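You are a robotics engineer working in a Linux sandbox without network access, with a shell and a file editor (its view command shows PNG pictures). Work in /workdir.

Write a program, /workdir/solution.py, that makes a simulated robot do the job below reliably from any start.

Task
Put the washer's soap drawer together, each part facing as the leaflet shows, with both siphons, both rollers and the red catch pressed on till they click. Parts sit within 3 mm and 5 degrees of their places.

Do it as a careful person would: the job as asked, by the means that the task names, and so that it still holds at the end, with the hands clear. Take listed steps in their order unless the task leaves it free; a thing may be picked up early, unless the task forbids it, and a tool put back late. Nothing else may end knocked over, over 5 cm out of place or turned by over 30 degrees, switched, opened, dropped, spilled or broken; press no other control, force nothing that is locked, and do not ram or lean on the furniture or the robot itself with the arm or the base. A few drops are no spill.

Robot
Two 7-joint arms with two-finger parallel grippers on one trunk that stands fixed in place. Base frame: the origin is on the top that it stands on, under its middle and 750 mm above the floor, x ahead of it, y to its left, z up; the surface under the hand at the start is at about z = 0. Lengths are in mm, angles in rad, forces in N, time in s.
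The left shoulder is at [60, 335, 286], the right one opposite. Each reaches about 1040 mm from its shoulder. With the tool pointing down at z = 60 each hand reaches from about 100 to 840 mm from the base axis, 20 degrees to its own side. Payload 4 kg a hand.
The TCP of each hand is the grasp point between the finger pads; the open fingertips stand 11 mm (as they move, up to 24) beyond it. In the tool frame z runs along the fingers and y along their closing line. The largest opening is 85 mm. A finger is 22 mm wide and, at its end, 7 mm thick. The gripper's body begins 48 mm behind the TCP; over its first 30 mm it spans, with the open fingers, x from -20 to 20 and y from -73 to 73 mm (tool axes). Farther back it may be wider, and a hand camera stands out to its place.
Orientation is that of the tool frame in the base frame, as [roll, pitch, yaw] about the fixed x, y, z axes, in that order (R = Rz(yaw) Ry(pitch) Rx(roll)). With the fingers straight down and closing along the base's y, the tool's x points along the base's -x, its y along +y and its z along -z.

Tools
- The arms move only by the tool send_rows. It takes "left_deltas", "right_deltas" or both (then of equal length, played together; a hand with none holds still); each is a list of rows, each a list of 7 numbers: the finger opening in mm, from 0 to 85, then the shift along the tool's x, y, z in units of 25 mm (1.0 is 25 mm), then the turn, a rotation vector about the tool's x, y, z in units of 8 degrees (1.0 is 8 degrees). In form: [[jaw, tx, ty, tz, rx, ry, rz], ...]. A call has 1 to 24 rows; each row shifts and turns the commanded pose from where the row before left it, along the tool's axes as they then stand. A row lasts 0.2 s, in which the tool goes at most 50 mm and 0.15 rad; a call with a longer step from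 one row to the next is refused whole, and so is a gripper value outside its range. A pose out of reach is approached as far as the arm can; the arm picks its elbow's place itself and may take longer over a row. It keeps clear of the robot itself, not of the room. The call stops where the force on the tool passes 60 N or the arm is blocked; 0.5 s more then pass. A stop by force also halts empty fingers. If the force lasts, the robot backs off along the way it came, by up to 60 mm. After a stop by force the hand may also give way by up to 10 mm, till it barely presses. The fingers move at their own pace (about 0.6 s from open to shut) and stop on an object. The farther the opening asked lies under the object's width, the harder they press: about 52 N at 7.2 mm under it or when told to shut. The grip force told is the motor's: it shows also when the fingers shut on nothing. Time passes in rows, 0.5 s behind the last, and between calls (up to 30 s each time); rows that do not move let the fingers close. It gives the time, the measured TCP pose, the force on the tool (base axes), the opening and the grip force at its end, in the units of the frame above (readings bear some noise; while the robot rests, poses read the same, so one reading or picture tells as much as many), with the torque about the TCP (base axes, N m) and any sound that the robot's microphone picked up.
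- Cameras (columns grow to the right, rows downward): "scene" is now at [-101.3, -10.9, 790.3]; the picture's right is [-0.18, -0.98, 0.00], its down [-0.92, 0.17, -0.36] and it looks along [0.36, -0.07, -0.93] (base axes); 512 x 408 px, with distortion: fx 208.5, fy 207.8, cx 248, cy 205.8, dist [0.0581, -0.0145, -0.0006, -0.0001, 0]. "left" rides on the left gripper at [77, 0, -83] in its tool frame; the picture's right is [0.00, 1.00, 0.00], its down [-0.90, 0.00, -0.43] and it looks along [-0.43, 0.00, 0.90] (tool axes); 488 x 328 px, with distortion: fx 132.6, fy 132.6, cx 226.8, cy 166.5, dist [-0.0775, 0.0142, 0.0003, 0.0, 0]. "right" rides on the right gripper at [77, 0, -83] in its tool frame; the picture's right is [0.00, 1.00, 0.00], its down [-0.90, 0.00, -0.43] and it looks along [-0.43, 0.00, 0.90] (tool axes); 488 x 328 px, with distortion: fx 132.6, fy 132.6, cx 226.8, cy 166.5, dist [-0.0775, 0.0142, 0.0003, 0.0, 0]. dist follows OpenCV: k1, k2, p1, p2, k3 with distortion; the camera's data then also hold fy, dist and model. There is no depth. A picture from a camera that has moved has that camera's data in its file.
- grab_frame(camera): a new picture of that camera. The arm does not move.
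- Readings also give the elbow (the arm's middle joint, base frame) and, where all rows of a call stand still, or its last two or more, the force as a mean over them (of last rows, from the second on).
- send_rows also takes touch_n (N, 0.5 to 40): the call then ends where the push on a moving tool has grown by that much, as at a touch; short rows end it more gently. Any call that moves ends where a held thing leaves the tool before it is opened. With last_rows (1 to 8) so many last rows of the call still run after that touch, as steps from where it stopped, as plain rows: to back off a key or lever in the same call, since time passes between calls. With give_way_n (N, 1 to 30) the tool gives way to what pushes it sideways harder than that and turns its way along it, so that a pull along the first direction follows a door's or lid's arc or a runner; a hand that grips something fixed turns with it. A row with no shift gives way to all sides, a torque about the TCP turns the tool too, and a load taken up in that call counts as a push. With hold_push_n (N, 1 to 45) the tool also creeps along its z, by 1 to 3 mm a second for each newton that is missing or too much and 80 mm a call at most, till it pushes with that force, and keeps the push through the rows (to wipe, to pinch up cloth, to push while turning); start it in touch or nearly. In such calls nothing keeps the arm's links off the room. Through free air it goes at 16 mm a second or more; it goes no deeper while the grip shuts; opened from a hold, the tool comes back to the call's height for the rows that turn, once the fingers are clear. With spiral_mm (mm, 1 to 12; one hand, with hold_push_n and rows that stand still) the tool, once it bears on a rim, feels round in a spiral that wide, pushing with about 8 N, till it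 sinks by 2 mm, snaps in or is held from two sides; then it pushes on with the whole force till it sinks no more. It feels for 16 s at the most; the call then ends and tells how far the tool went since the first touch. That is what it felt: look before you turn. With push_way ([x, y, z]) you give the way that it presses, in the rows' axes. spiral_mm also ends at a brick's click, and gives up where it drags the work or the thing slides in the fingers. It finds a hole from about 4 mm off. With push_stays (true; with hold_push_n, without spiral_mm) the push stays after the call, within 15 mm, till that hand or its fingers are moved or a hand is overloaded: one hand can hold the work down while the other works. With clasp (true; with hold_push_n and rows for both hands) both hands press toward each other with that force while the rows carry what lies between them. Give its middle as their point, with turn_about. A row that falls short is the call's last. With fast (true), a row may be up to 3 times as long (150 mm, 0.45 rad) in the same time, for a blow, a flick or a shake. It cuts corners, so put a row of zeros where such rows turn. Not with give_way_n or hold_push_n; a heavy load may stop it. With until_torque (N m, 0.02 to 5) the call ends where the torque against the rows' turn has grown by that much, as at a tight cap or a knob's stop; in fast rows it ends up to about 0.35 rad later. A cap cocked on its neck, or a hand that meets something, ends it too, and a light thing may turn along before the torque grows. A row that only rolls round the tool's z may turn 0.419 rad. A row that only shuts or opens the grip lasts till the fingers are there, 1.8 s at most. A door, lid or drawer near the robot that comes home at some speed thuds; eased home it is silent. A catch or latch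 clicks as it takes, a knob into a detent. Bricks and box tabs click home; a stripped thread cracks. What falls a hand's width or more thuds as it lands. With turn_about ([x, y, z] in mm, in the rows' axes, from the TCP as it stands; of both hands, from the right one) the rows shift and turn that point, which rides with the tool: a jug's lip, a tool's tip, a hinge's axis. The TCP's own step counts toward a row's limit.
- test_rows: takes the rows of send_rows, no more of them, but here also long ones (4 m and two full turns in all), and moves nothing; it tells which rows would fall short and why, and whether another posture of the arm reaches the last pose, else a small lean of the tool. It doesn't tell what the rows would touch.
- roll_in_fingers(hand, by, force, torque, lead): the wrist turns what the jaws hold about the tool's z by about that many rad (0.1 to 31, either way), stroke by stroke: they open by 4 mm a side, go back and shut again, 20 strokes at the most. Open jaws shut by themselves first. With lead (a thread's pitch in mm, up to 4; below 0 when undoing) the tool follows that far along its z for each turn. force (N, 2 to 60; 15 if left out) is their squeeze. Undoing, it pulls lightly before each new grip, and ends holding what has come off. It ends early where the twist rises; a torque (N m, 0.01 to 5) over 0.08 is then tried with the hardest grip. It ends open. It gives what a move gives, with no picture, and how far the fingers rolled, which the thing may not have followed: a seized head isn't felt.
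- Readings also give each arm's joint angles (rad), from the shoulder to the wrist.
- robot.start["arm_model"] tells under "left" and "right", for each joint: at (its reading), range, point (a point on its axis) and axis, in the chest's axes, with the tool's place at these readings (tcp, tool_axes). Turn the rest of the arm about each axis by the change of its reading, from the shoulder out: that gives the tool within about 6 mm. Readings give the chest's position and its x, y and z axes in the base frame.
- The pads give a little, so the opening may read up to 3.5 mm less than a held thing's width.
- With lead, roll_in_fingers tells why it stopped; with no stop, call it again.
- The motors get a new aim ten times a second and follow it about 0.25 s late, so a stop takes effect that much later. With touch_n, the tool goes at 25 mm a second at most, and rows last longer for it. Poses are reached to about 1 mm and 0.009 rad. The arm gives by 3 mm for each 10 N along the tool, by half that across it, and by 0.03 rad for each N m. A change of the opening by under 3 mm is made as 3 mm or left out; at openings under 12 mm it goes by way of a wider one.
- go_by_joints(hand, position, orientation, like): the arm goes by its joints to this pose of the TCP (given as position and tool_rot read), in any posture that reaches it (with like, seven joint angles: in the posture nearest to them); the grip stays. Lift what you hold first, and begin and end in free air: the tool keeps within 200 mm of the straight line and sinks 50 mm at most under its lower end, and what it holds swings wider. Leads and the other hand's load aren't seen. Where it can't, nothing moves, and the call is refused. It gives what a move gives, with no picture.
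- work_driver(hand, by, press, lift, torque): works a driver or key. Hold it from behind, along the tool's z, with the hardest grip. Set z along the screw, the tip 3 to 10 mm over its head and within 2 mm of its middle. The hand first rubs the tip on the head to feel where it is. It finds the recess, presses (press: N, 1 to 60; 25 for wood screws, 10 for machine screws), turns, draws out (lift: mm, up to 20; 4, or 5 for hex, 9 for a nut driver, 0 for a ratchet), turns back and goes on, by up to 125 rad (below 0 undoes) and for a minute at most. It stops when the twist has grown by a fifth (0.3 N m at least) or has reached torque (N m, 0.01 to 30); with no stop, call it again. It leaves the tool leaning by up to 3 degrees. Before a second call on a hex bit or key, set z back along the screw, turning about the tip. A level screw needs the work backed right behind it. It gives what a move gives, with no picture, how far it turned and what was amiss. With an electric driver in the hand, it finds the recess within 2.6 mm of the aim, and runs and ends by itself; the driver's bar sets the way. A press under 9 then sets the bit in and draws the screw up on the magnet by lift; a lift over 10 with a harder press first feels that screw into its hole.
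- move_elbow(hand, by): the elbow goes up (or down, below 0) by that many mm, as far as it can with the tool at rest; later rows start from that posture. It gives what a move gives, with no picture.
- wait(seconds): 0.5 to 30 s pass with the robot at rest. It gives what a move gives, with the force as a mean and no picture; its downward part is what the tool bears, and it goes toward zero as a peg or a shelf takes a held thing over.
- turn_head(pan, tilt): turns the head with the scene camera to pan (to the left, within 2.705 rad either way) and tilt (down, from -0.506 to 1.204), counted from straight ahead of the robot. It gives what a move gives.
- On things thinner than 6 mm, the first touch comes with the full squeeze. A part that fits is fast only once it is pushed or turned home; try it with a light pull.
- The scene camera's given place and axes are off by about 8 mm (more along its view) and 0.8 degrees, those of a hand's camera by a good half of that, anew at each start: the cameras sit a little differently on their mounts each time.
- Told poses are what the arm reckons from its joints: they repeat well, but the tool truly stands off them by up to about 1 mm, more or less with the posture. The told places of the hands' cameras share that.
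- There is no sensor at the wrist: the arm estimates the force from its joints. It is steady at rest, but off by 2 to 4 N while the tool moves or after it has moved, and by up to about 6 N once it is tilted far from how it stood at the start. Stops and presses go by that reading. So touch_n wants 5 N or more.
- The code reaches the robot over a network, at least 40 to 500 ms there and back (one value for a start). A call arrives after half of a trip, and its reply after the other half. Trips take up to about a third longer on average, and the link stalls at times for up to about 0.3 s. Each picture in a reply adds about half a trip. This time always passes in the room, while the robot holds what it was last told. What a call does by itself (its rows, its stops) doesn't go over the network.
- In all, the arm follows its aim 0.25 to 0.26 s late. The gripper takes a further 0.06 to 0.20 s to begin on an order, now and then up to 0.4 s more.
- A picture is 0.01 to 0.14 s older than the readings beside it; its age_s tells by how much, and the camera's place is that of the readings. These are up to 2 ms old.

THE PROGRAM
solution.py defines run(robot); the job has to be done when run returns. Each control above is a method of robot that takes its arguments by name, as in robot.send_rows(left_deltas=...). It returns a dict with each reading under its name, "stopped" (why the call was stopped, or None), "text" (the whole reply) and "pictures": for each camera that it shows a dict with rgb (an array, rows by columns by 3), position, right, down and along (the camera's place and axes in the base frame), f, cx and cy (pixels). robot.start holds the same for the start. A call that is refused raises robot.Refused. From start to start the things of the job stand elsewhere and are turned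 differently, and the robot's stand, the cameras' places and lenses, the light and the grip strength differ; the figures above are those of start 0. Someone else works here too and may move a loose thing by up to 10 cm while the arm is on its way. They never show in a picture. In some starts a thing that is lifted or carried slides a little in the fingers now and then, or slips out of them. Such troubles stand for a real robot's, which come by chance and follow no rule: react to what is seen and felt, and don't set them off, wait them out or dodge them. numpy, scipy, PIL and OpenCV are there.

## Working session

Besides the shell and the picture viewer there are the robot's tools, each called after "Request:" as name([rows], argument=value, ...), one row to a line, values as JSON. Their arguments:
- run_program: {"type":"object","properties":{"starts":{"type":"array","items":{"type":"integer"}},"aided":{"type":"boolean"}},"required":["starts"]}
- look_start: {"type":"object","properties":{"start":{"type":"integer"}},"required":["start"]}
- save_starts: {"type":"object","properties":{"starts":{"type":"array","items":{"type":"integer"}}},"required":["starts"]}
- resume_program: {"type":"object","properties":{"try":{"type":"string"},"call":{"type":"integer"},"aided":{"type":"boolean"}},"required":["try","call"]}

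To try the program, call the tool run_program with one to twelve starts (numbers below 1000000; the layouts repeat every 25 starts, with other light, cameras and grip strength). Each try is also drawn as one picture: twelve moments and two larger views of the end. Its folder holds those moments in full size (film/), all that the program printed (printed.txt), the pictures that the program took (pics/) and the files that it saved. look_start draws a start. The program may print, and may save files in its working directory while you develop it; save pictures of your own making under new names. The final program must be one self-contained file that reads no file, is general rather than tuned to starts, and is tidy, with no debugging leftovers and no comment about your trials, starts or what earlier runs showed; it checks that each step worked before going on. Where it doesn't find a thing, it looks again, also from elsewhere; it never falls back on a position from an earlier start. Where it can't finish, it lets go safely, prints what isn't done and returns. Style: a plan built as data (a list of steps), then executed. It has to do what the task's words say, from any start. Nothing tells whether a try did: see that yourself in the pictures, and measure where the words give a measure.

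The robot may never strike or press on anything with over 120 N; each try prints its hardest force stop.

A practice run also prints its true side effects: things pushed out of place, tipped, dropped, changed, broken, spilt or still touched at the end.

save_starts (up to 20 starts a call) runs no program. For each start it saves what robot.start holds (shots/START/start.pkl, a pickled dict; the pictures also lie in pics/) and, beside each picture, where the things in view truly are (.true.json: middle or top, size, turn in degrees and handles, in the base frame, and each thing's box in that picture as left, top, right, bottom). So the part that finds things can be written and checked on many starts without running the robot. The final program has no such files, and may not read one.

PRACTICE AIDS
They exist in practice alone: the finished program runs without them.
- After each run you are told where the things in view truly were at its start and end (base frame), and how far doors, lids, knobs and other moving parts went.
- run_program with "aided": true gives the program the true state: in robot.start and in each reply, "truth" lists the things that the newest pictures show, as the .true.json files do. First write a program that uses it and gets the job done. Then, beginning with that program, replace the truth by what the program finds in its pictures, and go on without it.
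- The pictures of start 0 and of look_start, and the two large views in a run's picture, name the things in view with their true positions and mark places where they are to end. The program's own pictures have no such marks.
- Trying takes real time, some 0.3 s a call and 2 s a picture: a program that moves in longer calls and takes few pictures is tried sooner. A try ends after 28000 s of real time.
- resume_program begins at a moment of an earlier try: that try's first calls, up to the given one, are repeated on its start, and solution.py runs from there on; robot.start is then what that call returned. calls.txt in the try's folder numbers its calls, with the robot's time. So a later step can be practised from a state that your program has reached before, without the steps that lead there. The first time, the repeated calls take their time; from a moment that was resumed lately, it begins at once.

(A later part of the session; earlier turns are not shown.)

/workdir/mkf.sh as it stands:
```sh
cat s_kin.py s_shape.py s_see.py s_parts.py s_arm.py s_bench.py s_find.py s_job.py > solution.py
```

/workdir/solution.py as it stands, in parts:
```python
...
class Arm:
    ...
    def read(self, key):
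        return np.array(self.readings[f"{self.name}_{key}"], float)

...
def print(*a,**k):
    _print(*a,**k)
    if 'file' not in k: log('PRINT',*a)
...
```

```bash
cd /workdir && sh mkf.sh && cat s_kin.py && wc solution.py && python -m pyflakes solution.py 2>&1 | head; python -m pycodestyle --max-line-length=120 solution.py 2>&1 | head -5; grep -n -i 'truth\|open(\|pickle\|start [0-9]\|run 0\|debug' solution.py; python - <<'E'
import ast,re
src=open('/workdir/solution.py').read(); t=ast.parse(src)
names=[n.name for n in ast.walk(t) if isinstance(n,(ast.FunctionDef,ast.ClassDef))]
names+=[x.id for n in t.body if isinstance(n,ast.Assign) for tg in n.targets for x in ast.walk(tg) if isinstance(x,ast.Name)]
print('unused:',[n for n in set(names) if len(re.findall(r'\b'+n+r'\b',src))<2])
E
```

```text
"""Puts a washer's soap drawer together, with two arms and their hand cameras.

PLAN lists the parts and their seats in the order of fitting. For each step the part is found by fitting its shape to
pictures, picked up, lowered into its seat by touch, pressed till it clicks if it should, and then looked at again.
A part that has been moved or dropped is searched for, stood up if need be, and fitted anew.

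Lengths are in mm and forces in N; joint angles are in rad, other angles in degrees. Poses are 4x4 matrices.
"""
import collections
import contextlib
import functools
import itertools
import re
from dataclasses import dataclass

import cv2
import numpy as np
from scipy.spatial.transform import Rotation

HANDS = ("left", "right")
UP = np.array([0.0, 0.0, 1.0])


# ---------------------------------------------------------------- geometry

def frame(place=(0, 0, 0), turn=None):
    """A 4x4 pose from a position and a rotation matrix."""
    pose = np.eye(4)
    pose[:3, 3] = place
    if turn is not None:
        pose[:3, :3] = turn
    return pose


def turned(axis, degrees):
    return frame(turn=Rotation.from_euler(axis, degrees, degrees=True).as_matrix())


def flat(x, y, z, yaw):
    return frame((x, y, z)) @ turned("z", yaw)


def nudge(change):
    """The pose of a shift (mm) and a rotation vector (degrees)."""
    return frame(change[:3], cv2.Rodrigues(np.radians(np.asarray(change[3:], float)))[0])


def apart(a, b):
    """Shift and rotation vector that lead from pose a to pose b, in a's axes."""
    step = inv(a) @ b
    return np.r_[step[:3, 3], Rotation.from_matrix(step[:3, :3]).as_rotvec(degrees=True)]


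def inv(pose):
    return frame(-pose[:3, :3].T @ pose[:3, 3], pose[:3, :3].T)


def carry(pose, points):
    return np.asarray(points) @ pose[:3, :3].T + pose[:3, 3]


def raised(pose, height):
    return frame((0, 0, height)) @ pose


def lean_of(pose):
    return np.degrees(np.arccos(np.clip(pose[2, 2], -1, 1)))


def dot(a, b):
    return np.einsum("...i,...i->...", a, b)


def unit(vectors):
    return vectors / np.sqrt(dot(vectors, vectors) + 1e-20)[..., None]


POINTING_DOWN = turned("y", 180)


# ---------------------------------------------------------------- arm kinematics

class Chain:
    """Forward and inverse kinematics of one arm, for many postures at once."""

    def __init__(self, model, chest):
        self.at = np.array(model["at"])
        self.limits = np.array(model["range"])
        self.points = carry(chest, np.array(model["point"]))
        self.axes = unit(np.array(model["axis"])) @ chest[:3, :3].T
        self.tool = chest @ frame(model["tcp"], Rotation.from_matrix(np.array(model["tool_axes"]).T).as_matrix())
        self.cross = np.array([np.cross(np.eye(3), axis) for axis in self.axes])

    def forward(self, joints):
        """Tool poses, joint places and joint axes for an array of postures."""
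        change = np.atleast_2d(joints) - self.at
        turn = np.tile(np.eye(3), (len(change), 1, 1))
        shift = np.zeros((len(change), 3))
        points, axes = [], []
        for j, cross in enumerate(self.cross):
            points.append(turn @ self.points[j] + shift)
            axes.append(turn @ self.axes[j])
            angle = change[:, j, None, None]
            turn = turn @ (np.eye(3) + np.sin(angle) * cross + (1 - np.cos(angle)) * (cross @ cross))
            shift = points[-1] - turn @ self.points[j]
        tools = np.tile(np.eye(4), (len(change), 1, 1))
        tools[:, :3, :3] = turn @ self.tool[:3, :3]
        tools[:, :3, 3] = turn @ self.tool[:3, 3] + shift
        return tools, np.stack(points, 1), np.stack(axes, 1)

    def inverse(self, tools):
        """Elbow-up postures for tool poses, with the third joint at zero; NaN where there is none."""
        tools = np.asarray(tools).reshape(-1, 4, 4)
        straight = self.forward(np.zeros(7))
        corner = straight[1][0]
        upper, fore, hand = np.diff([*corner[[1, 3, 5], 2], straight[0][0, 2, 3]])
        sense = straight[2][0, 0, 2]
        reach = tools[:, :3, 3] - hand * tools[:, :3, 2] - corner[1]
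        span = np.linalg.norm(reach, axis=1)
        bend = np.arccos(np.clip((span ** 2 - upper ** 2 - fore ** 2) / (2 * upper * fore), -0.95, 0.995))
        azimuth = np.arctan2(reach[:, 1], reach[:, 0])
        joints = np.zeros((len(tools), 7))
        joints[:, 0] = sense * azimuth
        joints[:, 1] = np.arccos(reach[:, 2] / span) - np.arctan2(fore * np.sin(bend), upper + fore * np.cos(bend))
        joints[:, 3] = bend
        joints[:, 5] = np.pi - joints[:, 1] - bend
        joints[:, 6] = sense * (np.arctan2(tools[:, 1, 0], tools[:, 0, 0]) - azimuth)
        free = [0, 1, 3, 4, 5, 6]
        for _ in range(14):
            now, points, axes = self.forward(joints)
            miss = np.c_[(tools[:, :3, 3] - now[:, :3, 3]) / 300,
                         0.5 * np.cross(now[:, :3, :3], tools[:, :3, :3], axis=1).sum(2)]
            slopes = np.concatenate([np.cross(axes, now[:, None, :3, 3] - points) / 300, axes], 2)[:, free]
            normal = slopes @ slopes.transpose(0, 2, 1) + 1e-4 * np.eye(6)
            joints[:, free] += np.clip(np.linalg.solve(normal, slopes @ miss[..., None])[..., 0], -0.4, 0.4)
        joints = (joints + np.pi) % (2 * np.pi) - np.pi
        joints[np.abs(miss).max(1) > 2e-3] = np.nan
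        return joints

    def slack(self, joints):
        """How far (rad) each posture stays from the nearest end of a joint's range."""
        return np.nan_to_num(np.minimum(joints - self.limits[:, 0], self.limits[:, 1] - joints).min(-1), nan=-9)
 1864 11569 90493 solution.py
python3.13: No module named pyflakes
python3.13: No module named pycodestyle
unused: []
```

```bash
cd /workdir && cp solution.py final_v2.py && md5sum solution.py
```

```text
0a72d7bdb37eb2170cf63b78e073248b  solution.py
```

Request:
run_program(starts=[600,603,604,606,607,609,611,613,615,618,620,622])

```text
start 600: the program ran to its end; ended at 661 s after 320 calls; force stops 0; side effects: none; picture: runs/039_start600/film.png
truly, at the start (base frame, mm): soap drawer body middle [260.0, -134.0, 30.0], turned -107.0 degrees; softener cover middle [344.0, 235.0, 22.0], turned 180.0 degrees; bleach cover middle [193.0, 165.0, 19.0], turned -103.0 degrees; wide gate middle [420.0, 186.0, 42.0], turned -100.0 degrees; narrow gate middle [436.0, 276.0, 42.0], turned -100.0 degrees; drawer front panel middle [316.0, -466.0, 41.0], turned -11.0 degrees; softener siphon middle [235.0, 221.0, 24.0], turned -100.0 degrees; bleach siphon middle [251.0, 309.0, 24.0], turned -100.0 degrees; glide roller middle [284.0, -388.0, 11.0], turned -5.0 degrees; glide roller middle [329.0, -376.0, 11.0], turned -101.0 degrees; release catch middle [405.0, -391.0, 19.0], turned -101.0 degrees; soap drawer insert tray middle [332.0, 249.0, 10.0], turned -100.0 degrees; soap drawer trim tray middle [323.0, -431.0, 6.0], turned -101.0 degrees; soap drawer leaflet middle [585.0, -100.0, 133.0], turned -90.0 degrees
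truly, at the end (base frame, mm): soap drawer body middle [260.0, -135.0, 30.0], turned -106.0 degrees; softener cover middle [306.0, -155.0, 62.0], turned -106.0 degrees; bleach cover middle [202.0, -125.0, 62.0], turned -106.0 degrees; wide gate middle [301.0, -90.0, 42.0], turned -106.0 degrees; narrow gate middle [221.0, -187.0, 42.0], turned 74.0 degrees; drawer front panel middle [128.0, -97.0, 38.0], turned -106.0 degrees; glide roller middle [397.0, -104.0, 53.0], turned -30.0 degrees; glide roller middle [360.0, -234.0, 53.0], turned -105.0 degrees; release catch middle [366.0, -165.0, 61.0], turned -106.0 degrees; soap drawer leaflet middle [585.0, -100.0, 133.0], turned -90.0 degrees; soap drawer insert tray middle [331.0, 249.0, 10.0], turned -100.0 degrees; soap drawer trim tray middle [323.0, -431.0, 6.0], turned -101.0 degrees
truly, parts that move: spray bottle trigger turns from 0 (shut) to 20 (open) degrees: -0 at the start, -0 to -0 on the way, -0 at the end
done

start 603: the program ran to its end; ended at 755 s after 320 calls; force stops 0; side effects: none; picture: runs/039_start603/film.png
truly, at the start (base frame, mm): soap drawer body middle [306.0, -102.0, 30.0], turned 90.0 degrees; softener cover middle [325.0, 305.0, 22.0], turned 72.0 degrees; bleach cover middle [312.0, 173.0, 22.0], turned -139.0 degrees; wide gate middle [425.0, 188.0, 42.0], turned -88.0 degrees; narrow gate middle [422.0, 280.0, 42.0], turned -88.0 degrees; drawer front panel middle [322.0, -439.0, 41.0], turned 5.0 degrees; softener siphon middle [237.0, 184.0, 24.0], turned -88.0 degrees; bleach siphon middle [234.0, 274.0, 24.0], turned -88.0 degrees; glide roller middle [286.0, -558.0, 7.0], turned -26.0 degrees; glide roller middle [310.0, -350.0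, 11.0], turned -85.0 degrees; release catch middle [386.0, -343.0, 19.0], turned -85.0 degrees; soap drawer leaflet middle [580.0, -60.0, 133.0], turned -90.0 degrees; soap drawer trim tray middle [319.0, -404.0, 6.0], turned -85.0 degrees; soap drawer insert tray middle [326.0, 232.0, 10.0], turned -88.0 degrees
truly, at the end (base frame, mm): soap drawer body middle [317.0, -99.0, 30.0], turned 90.0 degrees; softener cover middle [266.0, -92.0, 62.0], turned 90.0 degrees; bleach cover middle [375.0, -92.0, 62.0], turned 90.0 degrees; wide gate middle [291.0, -153.0, 42.0], turned -90.0 degrees; narrow gate middle [341.0, -37.0, 42.0], turned -90.0 degrees; drawer front panel middle [454.0, -98.0, 38.0], turned 90.0 degrees; glide roller middle [194.0, -31.0, 53.0], turned 39.0 degrees; glide roller middle [194.0, -167.0, 53.0], turned 169.0 degrees; release catch middle [207.0, -99.0, 61.0], turned 89.0 degrees; soap drawer leaflet middle [580.0, -60.0, 133.0], turned -90.0 degrees; soap drawer insert tray middle [326.0, 232.0, 10.0], turned -88.0 degrees; soap drawer trim tray middle [319.0, -404.0, 6.0], turned -85.0 degrees; enamel canner middle [500.0, -240.0, -174.0], turned -90.0 degrees; water filter base middle [170.0, -10.0, -196.0], turned -90.0 degrees
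truly, parts that move: spray bottle trigger turns from 0 (shut) to 20 (open) degrees: -0 at the start, -0 to -0 on the way, -0 at the end
done

start 604: the program ran to its end; ended at 967 s after 407 calls; force stops 0; side effects: none; picture: runs/039_start604/film.png
truly, at the start (base frame, mm): soap drawer body middle [282.0, -136.0, 30.0], turned -92.0 degrees; softener cover middle [309.0, 269.0, 22.0], turned -105.0 degrees; bleach cover middle [298.0, 176.0, 22.0], turned -13.0 degrees; wide gate middle [379.0, 155.0, 42.0], turned -105.0 degrees; narrow gate middle [403.0, 244.0, 42.0], turned -105.0 degrees; drawer front panel middle [307.0, -413.0, 41.0], turned -5.0 degrees; softener siphon middle [198.0, 206.0, 24.0], turned -105.0 degrees; bleach siphon middle [222.0, 293.0, 24.0], turned -105.0 degrees; glide roller middle [285.0, -543.0, 7.0], turned 160.0 degrees; glide roller middle [310.0, -322.0, 11.0], turned -95.0 degrees; release catch middle [386.0, -329.0, 19.0], turned -95.0 degrees; soap drawer leaflet middle [575.0, -101.0, 133.0], turned -89.0 degrees; soap drawer trim tray middle [310.0, -377.0, 6.0], turned -95.0 degrees; soap drawer insert tray middle [297.0, 226.0, 10.0], turned -105.0 degrees; spray bottle trigger middle [450.0, -749.0, 97.0], turned to -0.0 degrees (shut 0.0, open 20.0)
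truly, at the end (base frame, mm): soap drawer body middle [288.0, -141.0, 30.0], turned -91.0 degrees; softener cover middle [337.0, -149.0, 62.0], turned -91.0 degrees; bleach cover middle [230.0, -147.0, 62.0], turned -91.0 degrees; wide gate middle [315.0, -87.0, 42.0], turned -91.0 degrees; narrow gate middle [263.0, -203.0, 42.0], turned -91.0 degrees; drawer front panel middle [151.0, -139.0, 38.0], turned -91.0 degrees; softener siphon middle [338.0, -149.0, 28.0], turned 21.0 degrees; glide roller middle [410.0, -211.0, 53.0], turned -160.0 degrees; glide roller middle [412.0, -75.0, 53.0], turned 165.0 degrees; release catch middle [398.0, -143.0, 61.0], turned -90.0 degrees; soap drawer leaflet middle [575.0, -101.0, 133.0], turned -89.0 degrees; soap drawer trim tray middle [310.0, -377.0, 6.0], turned -95.0 degrees; soap drawer insert tray middle [297.0, 225.0, 10.0], turned -104.0 degrees
truly, parts that move: spray bottle trigger turns from 0 (shut) to 20 (open) degrees: -0 at the start, -0 to -0 on the way, -0 at the end
wide gate: it isn't in the fingers
wide gate: it isn't in the fingers
right roller: it isn't where it was seen
front panel: it doesn't go in
done

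start 606: the program ran to its end; ended at 686 s after 342 calls; force stops 0; side effects: none; picture: runs/039_start606/film.png
truly, at the start (base frame, mm): soap drawer body middle [289.0, -118.0, 30.0], turned -80.0 degrees; softener cover middle [336.0, 303.0, 22.0], turned -151.0 degrees; bleach cover middle [377.0, 177.0, 22.0], turned -156.0 degrees; wide gate middle [427.0, 191.0, 42.0], turned -80.0 degrees; narrow gate middle [411.0, 281.0, 42.0], turned -80.0 degrees; drawer front panel middle [334.0, -452.0, 41.0], turned 7.0 degrees; softener siphon middle [242.0, 159.0, 24.0], turned -80.0 degrees; bleach siphon middle [226.0, 248.0, 24.0], turned -80.0 degrees; glide roller middle [250.0, -341.0, 11.0], turned 28.0 degrees; glide roller middle [318.0, -363.0, 11.0], turned -83.0 degrees; release catch middle [394.0, -353.0, 19.0], turned -83.0 degrees; soap drawer insert tray middle [322.0, 220.0, 10.0], turned -80.0 degrees; soap drawer leaflet middle [585.0, -100.0, 133.0], turned -90.0 degrees; soap drawer trim tray middle [329.0, -417.0, 6.0], turned -83.0 degrees
truly, at the end (base frame, mm): soap drawer body middle [299.0, -121.0, 30.0], turned -78.0 degrees; softener cover middle [350.0, -118.0, 62.0], turned -78.0 degrees; bleach cover middle [244.0, -140.0, 62.0], turned -79.0 degrees; wide gate middle [314.0, -63.0, 42.0], turned -78.0 degrees; narrow gate middle [289.0, -186.0, 42.0], turned 102.0 degrees; drawer front panel middle [165.0, -149.0, 38.0], turned -78.0 degrees; glide roller middle [433.0, -163.0, 53.0], turned -65.0 degrees; glide roller middle [406.0, -30.0, 53.0], turned -68.0 degrees; release catch middle [408.0, -99.0, 61.0], turned -78.0 degrees; soap drawer leaflet middle [585.0, -100.0, 133.0], turned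 -90.0 degrees; soap drawer insert tray middle [322.0, 220.0, 10.0], turned -80.0 degrees; soap drawer trim tray middle [329.0, -416.0, 6.0], turned -83.0 degrees
truly, parts that move: spray bottle trigger turns from 0 (shut) to 20 (open) degrees: -0 at the start, -0 to -0 on the way, -0 at the end
done

start 607: the program ran to its end; ended at 721 s after 330 calls; force stops 0; side effects: none; picture: runs/039_start607/film.png
truly, at the start (base frame, mm): soap drawer body middle [323.0, -171.0, 30.0], turned 5.0 degrees; softener cover middle [348.0, 260.0, 20.0], turned 110.0 degrees; bleach cover middle [304.0, 141.0, 22.0], turned -160.0 degrees; wide gate middle [427.0, 110.0, 42.0], turned -89.0 degrees; narrow gate middle [425.0, 202.0, 42.0], turned -89.0 degrees; drawer front panel middle [317.0, -550.0, 41.0], turned -21.0 degrees; softener siphon middle [239.0, 108.0, 24.0], turned -89.0 degrees; bleach siphon middle [237.0, 198.0, 24.0], turned -89.0 degrees; glide roller middle [260.0, -409.0, 11.0], turned 39.0 degrees; glide roller middle [345.0, -464.0, 11.0], turned -111.0 degrees; release catch middle [417.0, -491.0, 19.0], turned -111.0 degrees; soap drawer trim tray middle [330.0, -517.0, 6.0], turned -111.0 degrees; soap drawer leaflet middle [585.0, -150.0, 133.0], turned -90.0 degrees; soap drawer insert tray middle [328.0, 155.0, 10.0], turned -89.0 degrees; spray bottle trigger middle [450.0, -799.0, 97.0], turned to -0.0 degrees (shut 0.0, open 20.0)
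truly, at the end (base frame, mm): soap drawer body middle [325.0, -173.0, 30.0], turned 7.0 degrees; softener cover middle [326.0, -122.0, 62.0], turned 7.0 degrees; bleach cover middle [339.0, -230.0, 62.0], turned 6.0 degrees; wide gate middle [267.0, -153.0, 42.0], turned 7.0 degrees; narrow gate middle [388.0, -189.0, 42.0], turned -173.0 degrees; drawer front panel middle [341.0, -309.0, 38.0], turned 7.0 degrees; glide roller middle [378.0, -42.0, 53.0], turned -161.0 degrees; glide roller middle [243.0, -58.0, 53.0], turned -155.0 degrees; release catch middle [312.0, -63.0, 61.0], turned 6.0 degrees; soap drawer leaflet middle [585.0, -150.0, 133.0], turned -90.0 degrees; soap drawer insert tray middle [328.0, 155.0, 10.0], turned -88.0 degrees; soap drawer trim tray middle [330.0, -517.0, 6.0], turned -111.0 degrees
truly, parts that move: spray bottle trigger turns from 0 (shut) to 20 (open) degrees: -0 at the start, -0 to -0 on the way, -0 at the end
softener cover: it lies otherwise than it seemed
done

start 609: the program ran to its end; ended at 606 s after 315 calls; force stops 0; side effects: none; picture: runs/039_start609/film.png
truly, at the start (base frame, mm): soap drawer body middle [347.0, -133.0, 30.0], turned 114.0 degrees; softener cover middle [321.0, 225.0, 22.0], turned 177.0 degrees; bleach cover middle [247.0, 63.0, 21.0], turned -92.0 degrees; wide gate middle [436.0, 96.0, 42.0], turned -95.0 degrees; narrow gate middle [443.0, 188.0, 42.0], turned -95.0 degrees; drawer front panel middle [359.0, -464.0, 41.0], turned 1.0 degrees; softener siphon middle [248.0, 113.0, 24.0], turned -95.0 degrees; bleach siphon middle [256.0, 203.0, 24.0], turned -95.0 degrees; glide roller middle [294.0, -513.0, 11.0], turned 43.0 degrees; glide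 roller middle [353.0, -373.0, 11.0], turned -89.0 degrees; release catch middle [430.0, -372.0, 19.0], turned -89.0 degrees; soap drawer trim tray middle [359.0, -428.0, 6.0], turned -89.0 degrees; soap drawer leaflet middle [635.0, -150.0, 133.0], turned -90.0 degrees; soap drawer insert tray middle [342.0, 151.0, 10.0], turned -95.0 degrees; spray bottle trigger middle [500.0, -799.0, 97.0], turned to -0.0 degrees (shut 0.0, open 20.0)
truly, at the end (base frame, mm): soap drawer body middle [352.0, -129.0, 30.0], turned 115.0 degrees; softener cover middle [304.0, -144.0, 62.0], turned 115.0 degrees; bleach cover middle [402.0, -98.0, 62.0], turned 115.0 degrees; wide gate middle [352.0, -190.0, 42.0], turned 115.0 degrees; narrow gate middle [348.0, -63.0, 42.0], turned 115.0 degrees; drawer front panel middle [477.0, -72.0, 38.0], turned 115.0 degrees; glide roller middle [212.0, -119.0, 53.0], turned 160.0 degrees; glide roller middle [269.0, -242.0, 53.0], turned -46.0 degrees; release catch middle [252.0, -175.0, 61.0], turned 114.0 degrees; soap drawer leaflet middle [635.0, -150.0, 133.0], turned -90.0 degrees; soap drawer insert tray middle [342.0, 151.0, 10.0], turned -95.0 degrees; soap drawer trim tray middle [359.0, -428.0, 6.0], turned -89.0 degrees
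truly, parts that move: spray bottle trigger turns from 0 (shut) to 20 (open) degrees: -0 at the start, -0 to -0 on the way, -0 at the end
done

start 611: the program ran to its end; ended at 1073 s after 423 calls; force stops 0; side effects: none; picture: runs/039_start611/film.png
truly, at the start (base frame, mm): soap drawer body middle [321.0, -112.0, 30.0], turned -86.0 degrees; softener cover middle [409.0, 287.0, 22.0], turned -59.0 degrees; bleach cover middle [393.0, 164.0, 22.0], turned 124.0 degrees; wide gate middle [485.0, 184.0, 42.0], turned -89.0 degrees; narrow gate middle [484.0, 276.0, 42.0], turned -89.0 degrees; drawer front panel middle [359.0, -421.0, 41.0], turned -10.0 degrees; softener siphon middle [297.0, 182.0, 24.0], turned -89.0 degrees; bleach siphon middle [296.0, 272.0, 24.0], turned -89.0 degrees; glide roller middle [327.0, -368.0, 11.0], turned -103.0 degrees; glide roller middle [370.0, -331.0, 11.0], turned -100.0 degrees; release catch middle [445.0, -344.0, 19.0], turned -100.0 degrees; soap drawer insert tray middle [387.0, 229.0, 10.0], turned -89.0 degrees; soap drawer leaflet middle [633.0, -89.0, 133.0], turned -91.0 degrees; soap drawer trim tray middle [365.0, -386.0, 6.0], turned -100.0 degrees
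truly, at the end (base frame, mm): soap drawer body middle [323.0, -116.0, 30.0], turned -85.0 degrees; softener cover middle [374.0, -118.0, 62.0], turned -85.0 degrees; bleach cover middle [266.0, -127.0, 62.0], turned -85.0 degrees; wide gate middle [345.0, -59.0, 42.0], turned 95.0 degrees; narrow gate middle [305.0, -179.0, 42.0], turned -85.0 degrees; drawer front panel middle [187.0, -126.0, 38.0], turned -85.0 degrees; glide roller middle [452.0, -173.0, 53.0], turned -130.0 degrees; glide roller middle [440.0, -38.0, 53.0], turned -153.0 degrees; release catch middle [433.0, -106.0, 61.0], turned -85.0 degrees; soap drawer leaflet middle [633.0, -89.0, 133.0], turned -91.0 degrees; soap drawer trim tray middle [365.0, -386.0, 6.0], turned -100.0 degrees; soap drawer insert tray middle [387.0, 229.0, 10.0], turned -89.0 degrees
truly, parts that move: spray bottle trigger turns from 0 (shut) to 20 (open) degrees: -0 at the start, -0 to -0 on the way, -0 at the end
narrow gate: it has slipped out of the fingers
narrow gate: it isn't in the fingers
done

start 613: the program ran to its end; ended at 779 s after 332 calls; force stops 0; side effects: none; picture: runs/039_start613/film.png
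truly, at the start (base frame, mm): soap drawer body middle [326.0, -138.0, 30.0], turned -11.0 degrees; softener cover middle [109.0, 150.0, 21.0], turned 27.0 degrees; bleach cover middle [207.0, 62.0, 22.0], turned -44.0 degrees; wide gate middle [277.0, 130.0, 42.0], turned -44.0 degrees; narrow gate middle [212.0, 195.0, 42.0], turned -44.0 degrees; drawer front panel middle [662.0, -386.0, 41.0], turned 48.0 degrees; softener siphon middle [144.0, -3.0, 24.0], turned -44.0 degrees; bleach siphon middle [80.0, 60.0, 24.0], turned -44.0 degrees; glide roller middle [554.0, -421.0, 11.0], turned -86.0 degrees; glide roller middle [591.0, -329.0, 11.0], turned -42.0 degrees; release catch middle [643.0, -272.0, 19.0], turned -42.0 degrees; soap drawer leaflet middle [555.0, 60.0, 133.0], turned -45.0 degrees; soap drawer trim tray middle [635.0, -362.0, 6.0], turned -42.0 degrees
truly, at the end (base frame, mm): soap drawer body middle [330.0, -142.0, 30.0], turned -10.0 degrees; softener cover middle [345.0, -95.0, 62.0], turned -10.0 degrees; bleach cover middle [326.0, -201.0, 62.0], turned -10.0 degrees; wide gate middle [280.0, -107.0, 42.0], turned 170.0 degrees; narrow gate middle [386.0, -177.0, 42.0], turned 170.0 degrees; drawer front panel middle [306.0, -277.0, 38.0], turned -10.0 degrees; glide roller middle [418.0, -33.0, 53.0], turned -146.0 degrees; glide roller middle [285.0, -9.0, 53.0], turned 131.0 degrees; release catch middle [349.0, -33.0, 61.0], turned -10.0 degrees; soap drawer leaflet middle [555.0, 60.0, 133.0], turned -45.0 degrees; soap drawer insert tray middle [175.0, 93.0, 10.0], turned -44.0 degrees; blind slat middle [-50.0, 869.0, 335.0], turned to -5.0 degrees (shut -5.0, open 75.0); blind slat middle [-50.0, 869.0, 356.0], turned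 to -5.0 degrees (shut -5.0, open 75.0); blind slat middle [-50.0, 869.0, 315.0], turned to -5.0 degrees (shut -5.0, open 75.0); blind slat middle [-50.0, 869.0, 294.0], turned to -5.0 degrees (shut -5.0, open 75.0); blind slat middle [-50.0, 869.0, 273.0], turned to -5.0 degrees (shut -5.0, open 75.0)
truly, parts that move: spray bottle trigger turns from 0 (shut) to 20 (open) degrees: -0 at the start, -0 to -0 on the way, -0 at the end; blind slat turns from -5 (shut) to 75 (open) degrees: -5 at the start, -5 to -5 on the way, -5 at the end; blind slat turns from -5 (shut) to 75 (open) degrees: -5 at the start, -5 to -5 on the way, -5 at the end; blind slat turns from -5 (shut) to 75 (open) degrees: -5 at the start, -5 to -5 on the way, -5 at the end; blind slat turns from -5 (shut) to 75 (open) degrees: -5 at the start, -5 to -5 on the way, -5 at the end; blind slat turns from -5 (shut) to 75 (open) degrees: -5 at the start, -5 to -5 on the way, -5 at the end
softener cover: the right arm is blocked: the other one can't make way
wide gate: the right arm is blocked: the other one can't make way
done

start 615: the program ran to its end; ended at 804 s after 338 calls; force stops 0; side effects: none; picture: runs/039_start615/film.png
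truly, at the start (base frame, mm): soap drawer body middle [272.0, -102.0, 30.0], turned -89.0 degrees; softener cover middle [242.0, 261.0, 21.0], turned -14.0 degrees; bleach cover middle [263.0, 98.0, 22.0], turned 169.0 degrees; wide gate middle [373.0, 154.0, 42.0], turned -78.0 degrees; narrow gate middle [354.0, 244.0, 42.0], turned -78.0 degrees; drawer front panel middle [263.0, -562.0, 41.0], turned -16.0 degrees; softener siphon middle [188.0, 118.0, 24.0], turned -78.0 degrees; bleach siphon middle [170.0, 206.0, 24.0], turned -78.0 degrees; glide roller middle [192.0, -427.0, 11.0], turned 117.0 degrees; glide roller middle [282.0, -473.0, 11.0], turned -106.0 degrees; release catch middle [357.0, -494.0, 19.0], turned -106.0 degrees; soap drawer leaflet middle [528.0, -147.0, 133.0], turned -91.0 degrees; soap drawer trim tray middle [272.0, -527.0, 6.0], turned -106.0 degrees; spray bottle trigger middle [400.0, -799.0, 97.0], turned to -0.0 degrees (shut 0.0, open 20.0); soap drawer insert tray middle [267.0, 180.0, 10.0], turned -78.0 degrees
truly, at the end (base frame, mm): soap drawer body middle [281.0, -111.0, 30.0], turned -87.0 degrees; softener cover middle [331.0, -115.0, 62.0], turned -87.0 degrees; bleach cover middle [223.0, -120.0, 62.0], turned -87.0 degrees; wide gate middle [304.0, -55.0, 42.0], turned 93.0 degrees; narrow gate middle [260.0, -174.0, 42.0], turned 92.0 degrees; drawer front panel middle [144.0, -118.0, 38.0], turned -87.0 degrees; glide roller middle [407.0, -173.0, 53.0], turned 161.0 degrees; glide roller middle [400.0, -37.0, 53.0], turned 110.0 degrees; release catch middle [391.0, -106.0, 61.0], turned -87.0 degrees; soap drawer leaflet middle [528.0, -147.0, 133.0], turned -91.0 degrees; soap drawer insert tray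 middle [268.0, 180.0, 10.0], turned -78.0 degrees
truly, parts that move: spray bottle trigger turns from 0 (shut) to 20 (open) degrees: -0 at the start, -0 to -0 on the way, -0 at the end
done

start 618: the program ran to its end; ended at 826 s after 363 calls; force stops 0; side effects: none; picture: runs/039_start618/film.png
truly, at the start (base frame, mm): soap drawer body middle [237.0, -93.0, 30.0], turned -112.0 degrees; softener cover middle [331.0, 299.0, 22.0], turned -176.0 degrees; bleach cover middle [282.0, 192.0, 22.0], turned -92.0 degrees; wide gate middle [380.0, 187.0, 42.0], turned -92.0 degrees; narrow gate middle [383.0, 279.0, 42.0], turned -92.0 degrees; drawer front panel middle [272.0, -399.0, 41.0], turned -5.0 degrees; softener siphon middle [192.0, 195.0, 24.0], turned -92.0 degrees; bleach siphon middle [195.0, 285.0, 24.0], turned -92.0 degrees; glide roller middle [199.0, -302.0, 11.0], turned -95.0 degrees; glide roller middle [274.0, -308.0, 11.0], turned -95.0 degrees; release catch middle [351.0, -315.0, 19.0], turned -95.0 degrees; soap drawer leaflet middle [535.0, -50.0, 133.0], turned -90.0 degrees; soap drawer trim tray middle [275.0, -363.0, 6.0], turned -95.0 degrees; soap drawer insert tray middle [284.0, 237.0, 10.0], turned -92.0 degrees
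truly, at the end (base frame, mm): soap drawer body middle [238.0, -102.0, 30.0], turned -112.0 degrees; softener cover middle [282.0, -127.0, 62.0], turned -112.0 degrees; bleach cover middle [181.0, -86.0, 62.0], turned -112.0 degrees; wide gate middle [283.0, -61.0, 42.0], turned -112.0 degrees; narrow gate middle [192.0, -150.0, 42.0], turned -112.0 degrees; drawer front panel middle [111.0, -50.0, 38.0], turned -112.0 degrees; softener siphon middle [281.0, -127.0, 28.0], turned 21.0 degrees; glide roller middle [377.0, -85.0, 53.0], turned 54.0 degrees; glide roller middle [326.0, -211.0, 53.0], turned -166.0 degrees; release catch middle [340.0, -143.0, 61.0], turned -112.0 degrees; soap drawer leaflet middle [535.0, -50.0, 133.0], turned -90.0 degrees; soap drawer trim tray middle [274.0, -364.0, 6.0], turned -95.0 degrees; soap drawer insert tray middle [283.0, 237.0, 10.0], turned -92.0 degrees
truly, parts that move: spray bottle trigger turns from 0 (shut) to 20 (open) degrees: -0 at the start, -0 to -0 on the way, -0 at the end
narrow gate: it has slipped out of the fingers
done

start 620: the program ran to its end; ended at 708 s after 327 calls; force stops 0; side effects: none; picture: runs/039_start620/film.png
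truly, at the start (base frame, mm): soap drawer body middle [353.0, -35.0, 30.0], turned 174.0 degrees; softener cover middle [367.0, 354.0, 22.0], turned -94.0 degrees; bleach cover middle [353.0, 244.0, 22.0], turned 37.0 degrees; wide gate middle [458.0, 255.0, 42.0], turned -94.0 degrees; narrow gate middle [465.0, 347.0, 42.0], turned -94.0 degrees; drawer front panel middle [381.0, -438.0, 41.0], turned 1.0 degrees; softener siphon middle [271.0, 270.0, 24.0], turned -94.0 degrees; bleach siphon middle [277.0, 360.0, 24.0], turned -94.0 degrees; glide roller middle [282.0, -386.0, 11.0], turned -60.0 degrees; glide roller middle [375.0, -347.0, 11.0], turned -89.0 degrees; release catch middle [452.0, -346.0, 19.0], turned -89.0 degrees; soap drawer insert tray middle [364.0, 309.0, 10.0], turned -94.0 degrees; soap drawer leaflet middle [629.0, -88.0, 133.0], turned -90.0 degrees; soap drawer trim tray middle [380.0, -402.0, 6.0], turned -89.0 degrees
truly, at the end (base frame, mm): soap drawer body middle [350.0, -37.0, 30.0], turned 175.0 degrees; softener cover middle [339.0, -86.0, 62.0], turned 175.0 degrees; bleach cover middle [349.0, 22.0, 62.0], turned 175.0 degrees; wide gate middle [403.0, -68.0, 42.0], turned 175.0 degrees; narrow gate middle [292.0, -8.0, 42.0], turned 175.0 degrees; drawer front panel middle [363.0, 99.0, 38.0], turned 175.0 degrees; glide roller middle [271.0, -153.0, 53.0], turned 74.0 degrees; glide roller middle [407.0, -166.0, 53.0], turned 64.0 degrees; release catch middle [340.0, -147.0, 61.0], turned 174.0 degrees; soap drawer leaflet middle [629.0, -88.0, 133.0], turned -90.0 degrees; soap drawer insert tray middle [364.0, 309.0, 10.0], turned -94.0 degrees; soap drawer trim tray middle [380.0, -402.0, 6.0], turned -89.0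 degrees
truly, parts that move: spray bottle trigger turns from 0 (shut) to 20 (open) degrees: -0 at the start, -0 to -0 on the way, -0 at the end
done

start 622: the program ran to its end; ended at 600 s after 314 calls; force stops 0; side effects: none; picture: runs/039_start622/film.png
truly, at the start (base frame, mm): soap drawer body middle [288.0, -138.0, 30.0], turned 178.0 degrees; softener cover middle [309.0, 288.0, 22.0], turned -79.0 degrees; bleach cover middle [325.0, 200.0, 22.0], turned -79.0 degrees; wide gate middle [422.0, 216.0, 42.0], turned -79.0 degrees; narrow gate middle [405.0, 306.0, 42.0], turned -79.0 degrees; drawer front panel middle [322.0, -483.0, 41.0], turned -7.0 degrees; softener siphon middle [237.0, 183.0, 24.0], turned -79.0 degrees; bleach siphon middle [220.0, 272.0, 24.0], turned -79.0 degrees; glide roller middle [257.0, -359.0, 11.0], turned -150.0 degrees; glide roller middle [329.0, -393.0, 11.0], turned -97.0 degrees; release catch middle [405.0, -403.0, 19.0], turned -97.0 degrees; soap drawer trim tray middle [327.0, -448.0, 6.0], turned -97.0 degrees; soap drawer insert tray middle [317.0, 244.0, 10.0], turned -79.0 degrees; soap drawer leaflet middle [579.0, -94.0, 133.0], turned -90.0 degrees; spray bottle trigger middle [450.0, -749.0, 97.0], turned to -0.0 degrees (shut 0.0, open 20.0)
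truly, at the end (base frame, mm): soap drawer body middle [285.0, -143.0, 30.0], turned 180.0 degrees; softener cover middle [277.0, -193.0, 62.0], turned 180.0 degrees; bleach cover middle [278.0, -85.0, 62.0], turned 179.0 degrees; wide gate middle [339.0, -170.0, 42.0], turned 180.0 degrees; narrow gate middle [223.0, -119.0, 42.0], turned 180.0 degrees; drawer front panel middle [285.0, -6.0, 38.0], turned 180.0 degrees; glide roller middle [352.0, -267.0, 53.0], turned -146.0 degrees; glide roller middle [216.0, -266.0, 53.0], turned -95.0 degrees; release catch middle [284.0, -254.0, 61.0], turned 180.0 degrees; soap drawer leaflet middle [579.0, -94.0, 133.0], turned -90.0 degrees; soap drawer insert tray middle [317.0, 244.0, 10.0], turned -79.0 degrees; soap drawer trim tray middle [327.0, -448.0, 6.0], turned -97.0 degrees
truly, parts that move: spray bottle trigger turns from 0 (shut) to 20 (open) degrees: -0 at the start, -0 to -0 on the way, -0 at the end
done
```

```bash
cd /workdir && cat > chk.py <<'E'
import numpy as np,sys
# per line: start, body x y yaw | sc x y z yaw | bc | wg | ng | panel | roller x y z | roller | catch x y z yaw
SE=[('sc',7,50.25,62,360),('bc',7,-58.25,62,360),('wg',-54.5,26,41.5,180),('ng',61.5,-24,41.5,180),('fp',0,-136.5,38,360),('r',68,123,53,0),('r',68,123,53,0),('rc',0,111,61,360)]
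for l in open(sys.argv[1]):
    g=[np.array(p.split(),float) for p in l.split('|')]; s,bx,by,ba=g[0]; a=np.radians(ba); R=np.array([[np.cos(a),np.sin(a)],[-np.sin(a),np.cos(a)]])
    out=[];sides=[]
    for (n,x,y,z,sym),v in zip(SE,g[1:]):
        p=R@(v[:2]-(bx,by))
        if n=='r': sides.append(np.sign(p[0])); p[0]=abs(p[0])
        out.append((np.linalg.norm([p[0]-x,p[1]-y,v[2]-z]),abs((v[3]-ba+sym/2)%sym-sym/2) if sym else 0,n))
    print(int(s),'worst mm %.1f (%s)'%(max(out)[0],max(out)[2]),'worst deg',max(o[1] for o in out),'both rollers' if sum(sides)==0 else 'ROLLERS?')
E
cat > e039.txt <<'E'
600 260 -135 -106|306 -155 62 -106|202 -125 62 -106|301 -90 42 -106|221 -187 42 74|128 -97 38 -106|397 -104 53|360 -234 53|366 -165 61 -106
603 317 -99 90|266 -92 62 90|375 -92 62 90|291 -153 42 -90|341 -37 42 -90|454 -98 38 90|194 -31 53|194 -167 53|207 -99 61 89
604 288 -141 -91|337 -149 62 -91|230 -147 62 -91|315 -87 42 -91|263 -203 42 -91|151 -139 38 -91|410 -211 53|412 -75 53|398 -143 61 -90
606 299 -121 -78|350 -118 62 -78|244 -140 62 -79|314 -63 42 -78|289 -186 42 102|165 -149 38 -78|433 -163 53|406 -30 53|408 -99 61 -78
607 325 -173 7|326 -122 62 7|339 -230 62 6|267 -153 42 7|388 -189 42 -173|341 -309 38 7|378 -42 53|243 -58 53|312 -63 61 6
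609 352 -129 115|304 -144 62 115|402 -98 62 115|352 -190 42 115|348 -63 42 115|477 -72 38 115|212 -119 53|269 -242 53|252 -175 61 114
611 323 -116 -85|374 -118 62 -85|266 -127 62 -85|345 -59 42 95|305 -179 42 -85|187 -126 38 -85|452 -173 53|440 -38 53|433 -106 61 -85
613 330 -142 -10|345 -95 62 -10|326 -201 62 -10|280 -107 42 170|386 -177 42 170|306 -277 38 -10|418 -33 53|285 -9 53|349 -33 61 -10
615 281 -111 -87|331 -115 62 -87|223 -120 62 -87|304 -55 42 93|260 -174 42 92|144 -118 38 -87|407 -173 53|400 -37 53|391 -106 61 -87
618 238 -102 -112|282 -127 62 -112|181 -86 62 -112|283 -61 42 -112|192 -150 42 -112|111 -50 38 -112|377 -85 53|326 -211 53|340 -143 61 -112
620 350 -37 175|339 -86 62 175|349 22 62 175|403 -68 42 175|292 -8 42 175|363 99 38 175|271 -153 53|407 -166 53|340 -147 61 174
622 285 -143 180|277 -193 62 180|278 -85 62 179|339 -170 42 180|223 -119 42 180|285 -6 38 180|352 -267 53|216 -266 53|284 -254 61 180
E
python chk.py e039.txt; head -5 runs/039_start604/calls.txt; ls runs/039_start604 runs/039_start604/film; ls runs/039_start604/pics | wc -l
```

```text
600 worst mm 1.2 (ng) worst deg 0.0 both rollers
603 worst mm 1.1 (fp) worst deg 1.0 both rollers
604 worst mm 1.1 (sc) worst deg 1.0 both rollers
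606 worst mm 1.4 (r) worst deg 1.0 both rollers
607 worst mm 1.3 (r) worst deg 1.0 both rollers
609 worst mm 1.5 (fp) worst deg 1.0 both rollers
611 worst mm 1.9 (fp) worst deg 0.0 both rollers
613 worst mm 1.4 (sc) worst deg 0.0 both rollers
615 worst mm 1.2 (rc) worst deg 1.0 both rollers
618 worst mm 1.1 (rc) worst deg 0.0 both rollers
620 worst mm 1.3 (ng) worst deg 1.0 both rollers
622 worst mm 1.4 (r) worst deg 1.0 both rollers
1 5.4 s go_by_joints
2 5.7 s grab_frame
3 10.4 s go_by_joints
4 10.7 s grab_frame
5 14.4 s go_by_joints
runs/039_start604:
calls.txt
film
film.png
pics
printed.txt
solution.py

runs/039_start604/film:
00_0s.png
01_25s.png
02_78s.png
03_114s.png
04_177s.png
05_223s.png
06_293s.png
07_369s.png
08_480s.png
09_593s.png
10_779s.png
11_967s.png
238
```

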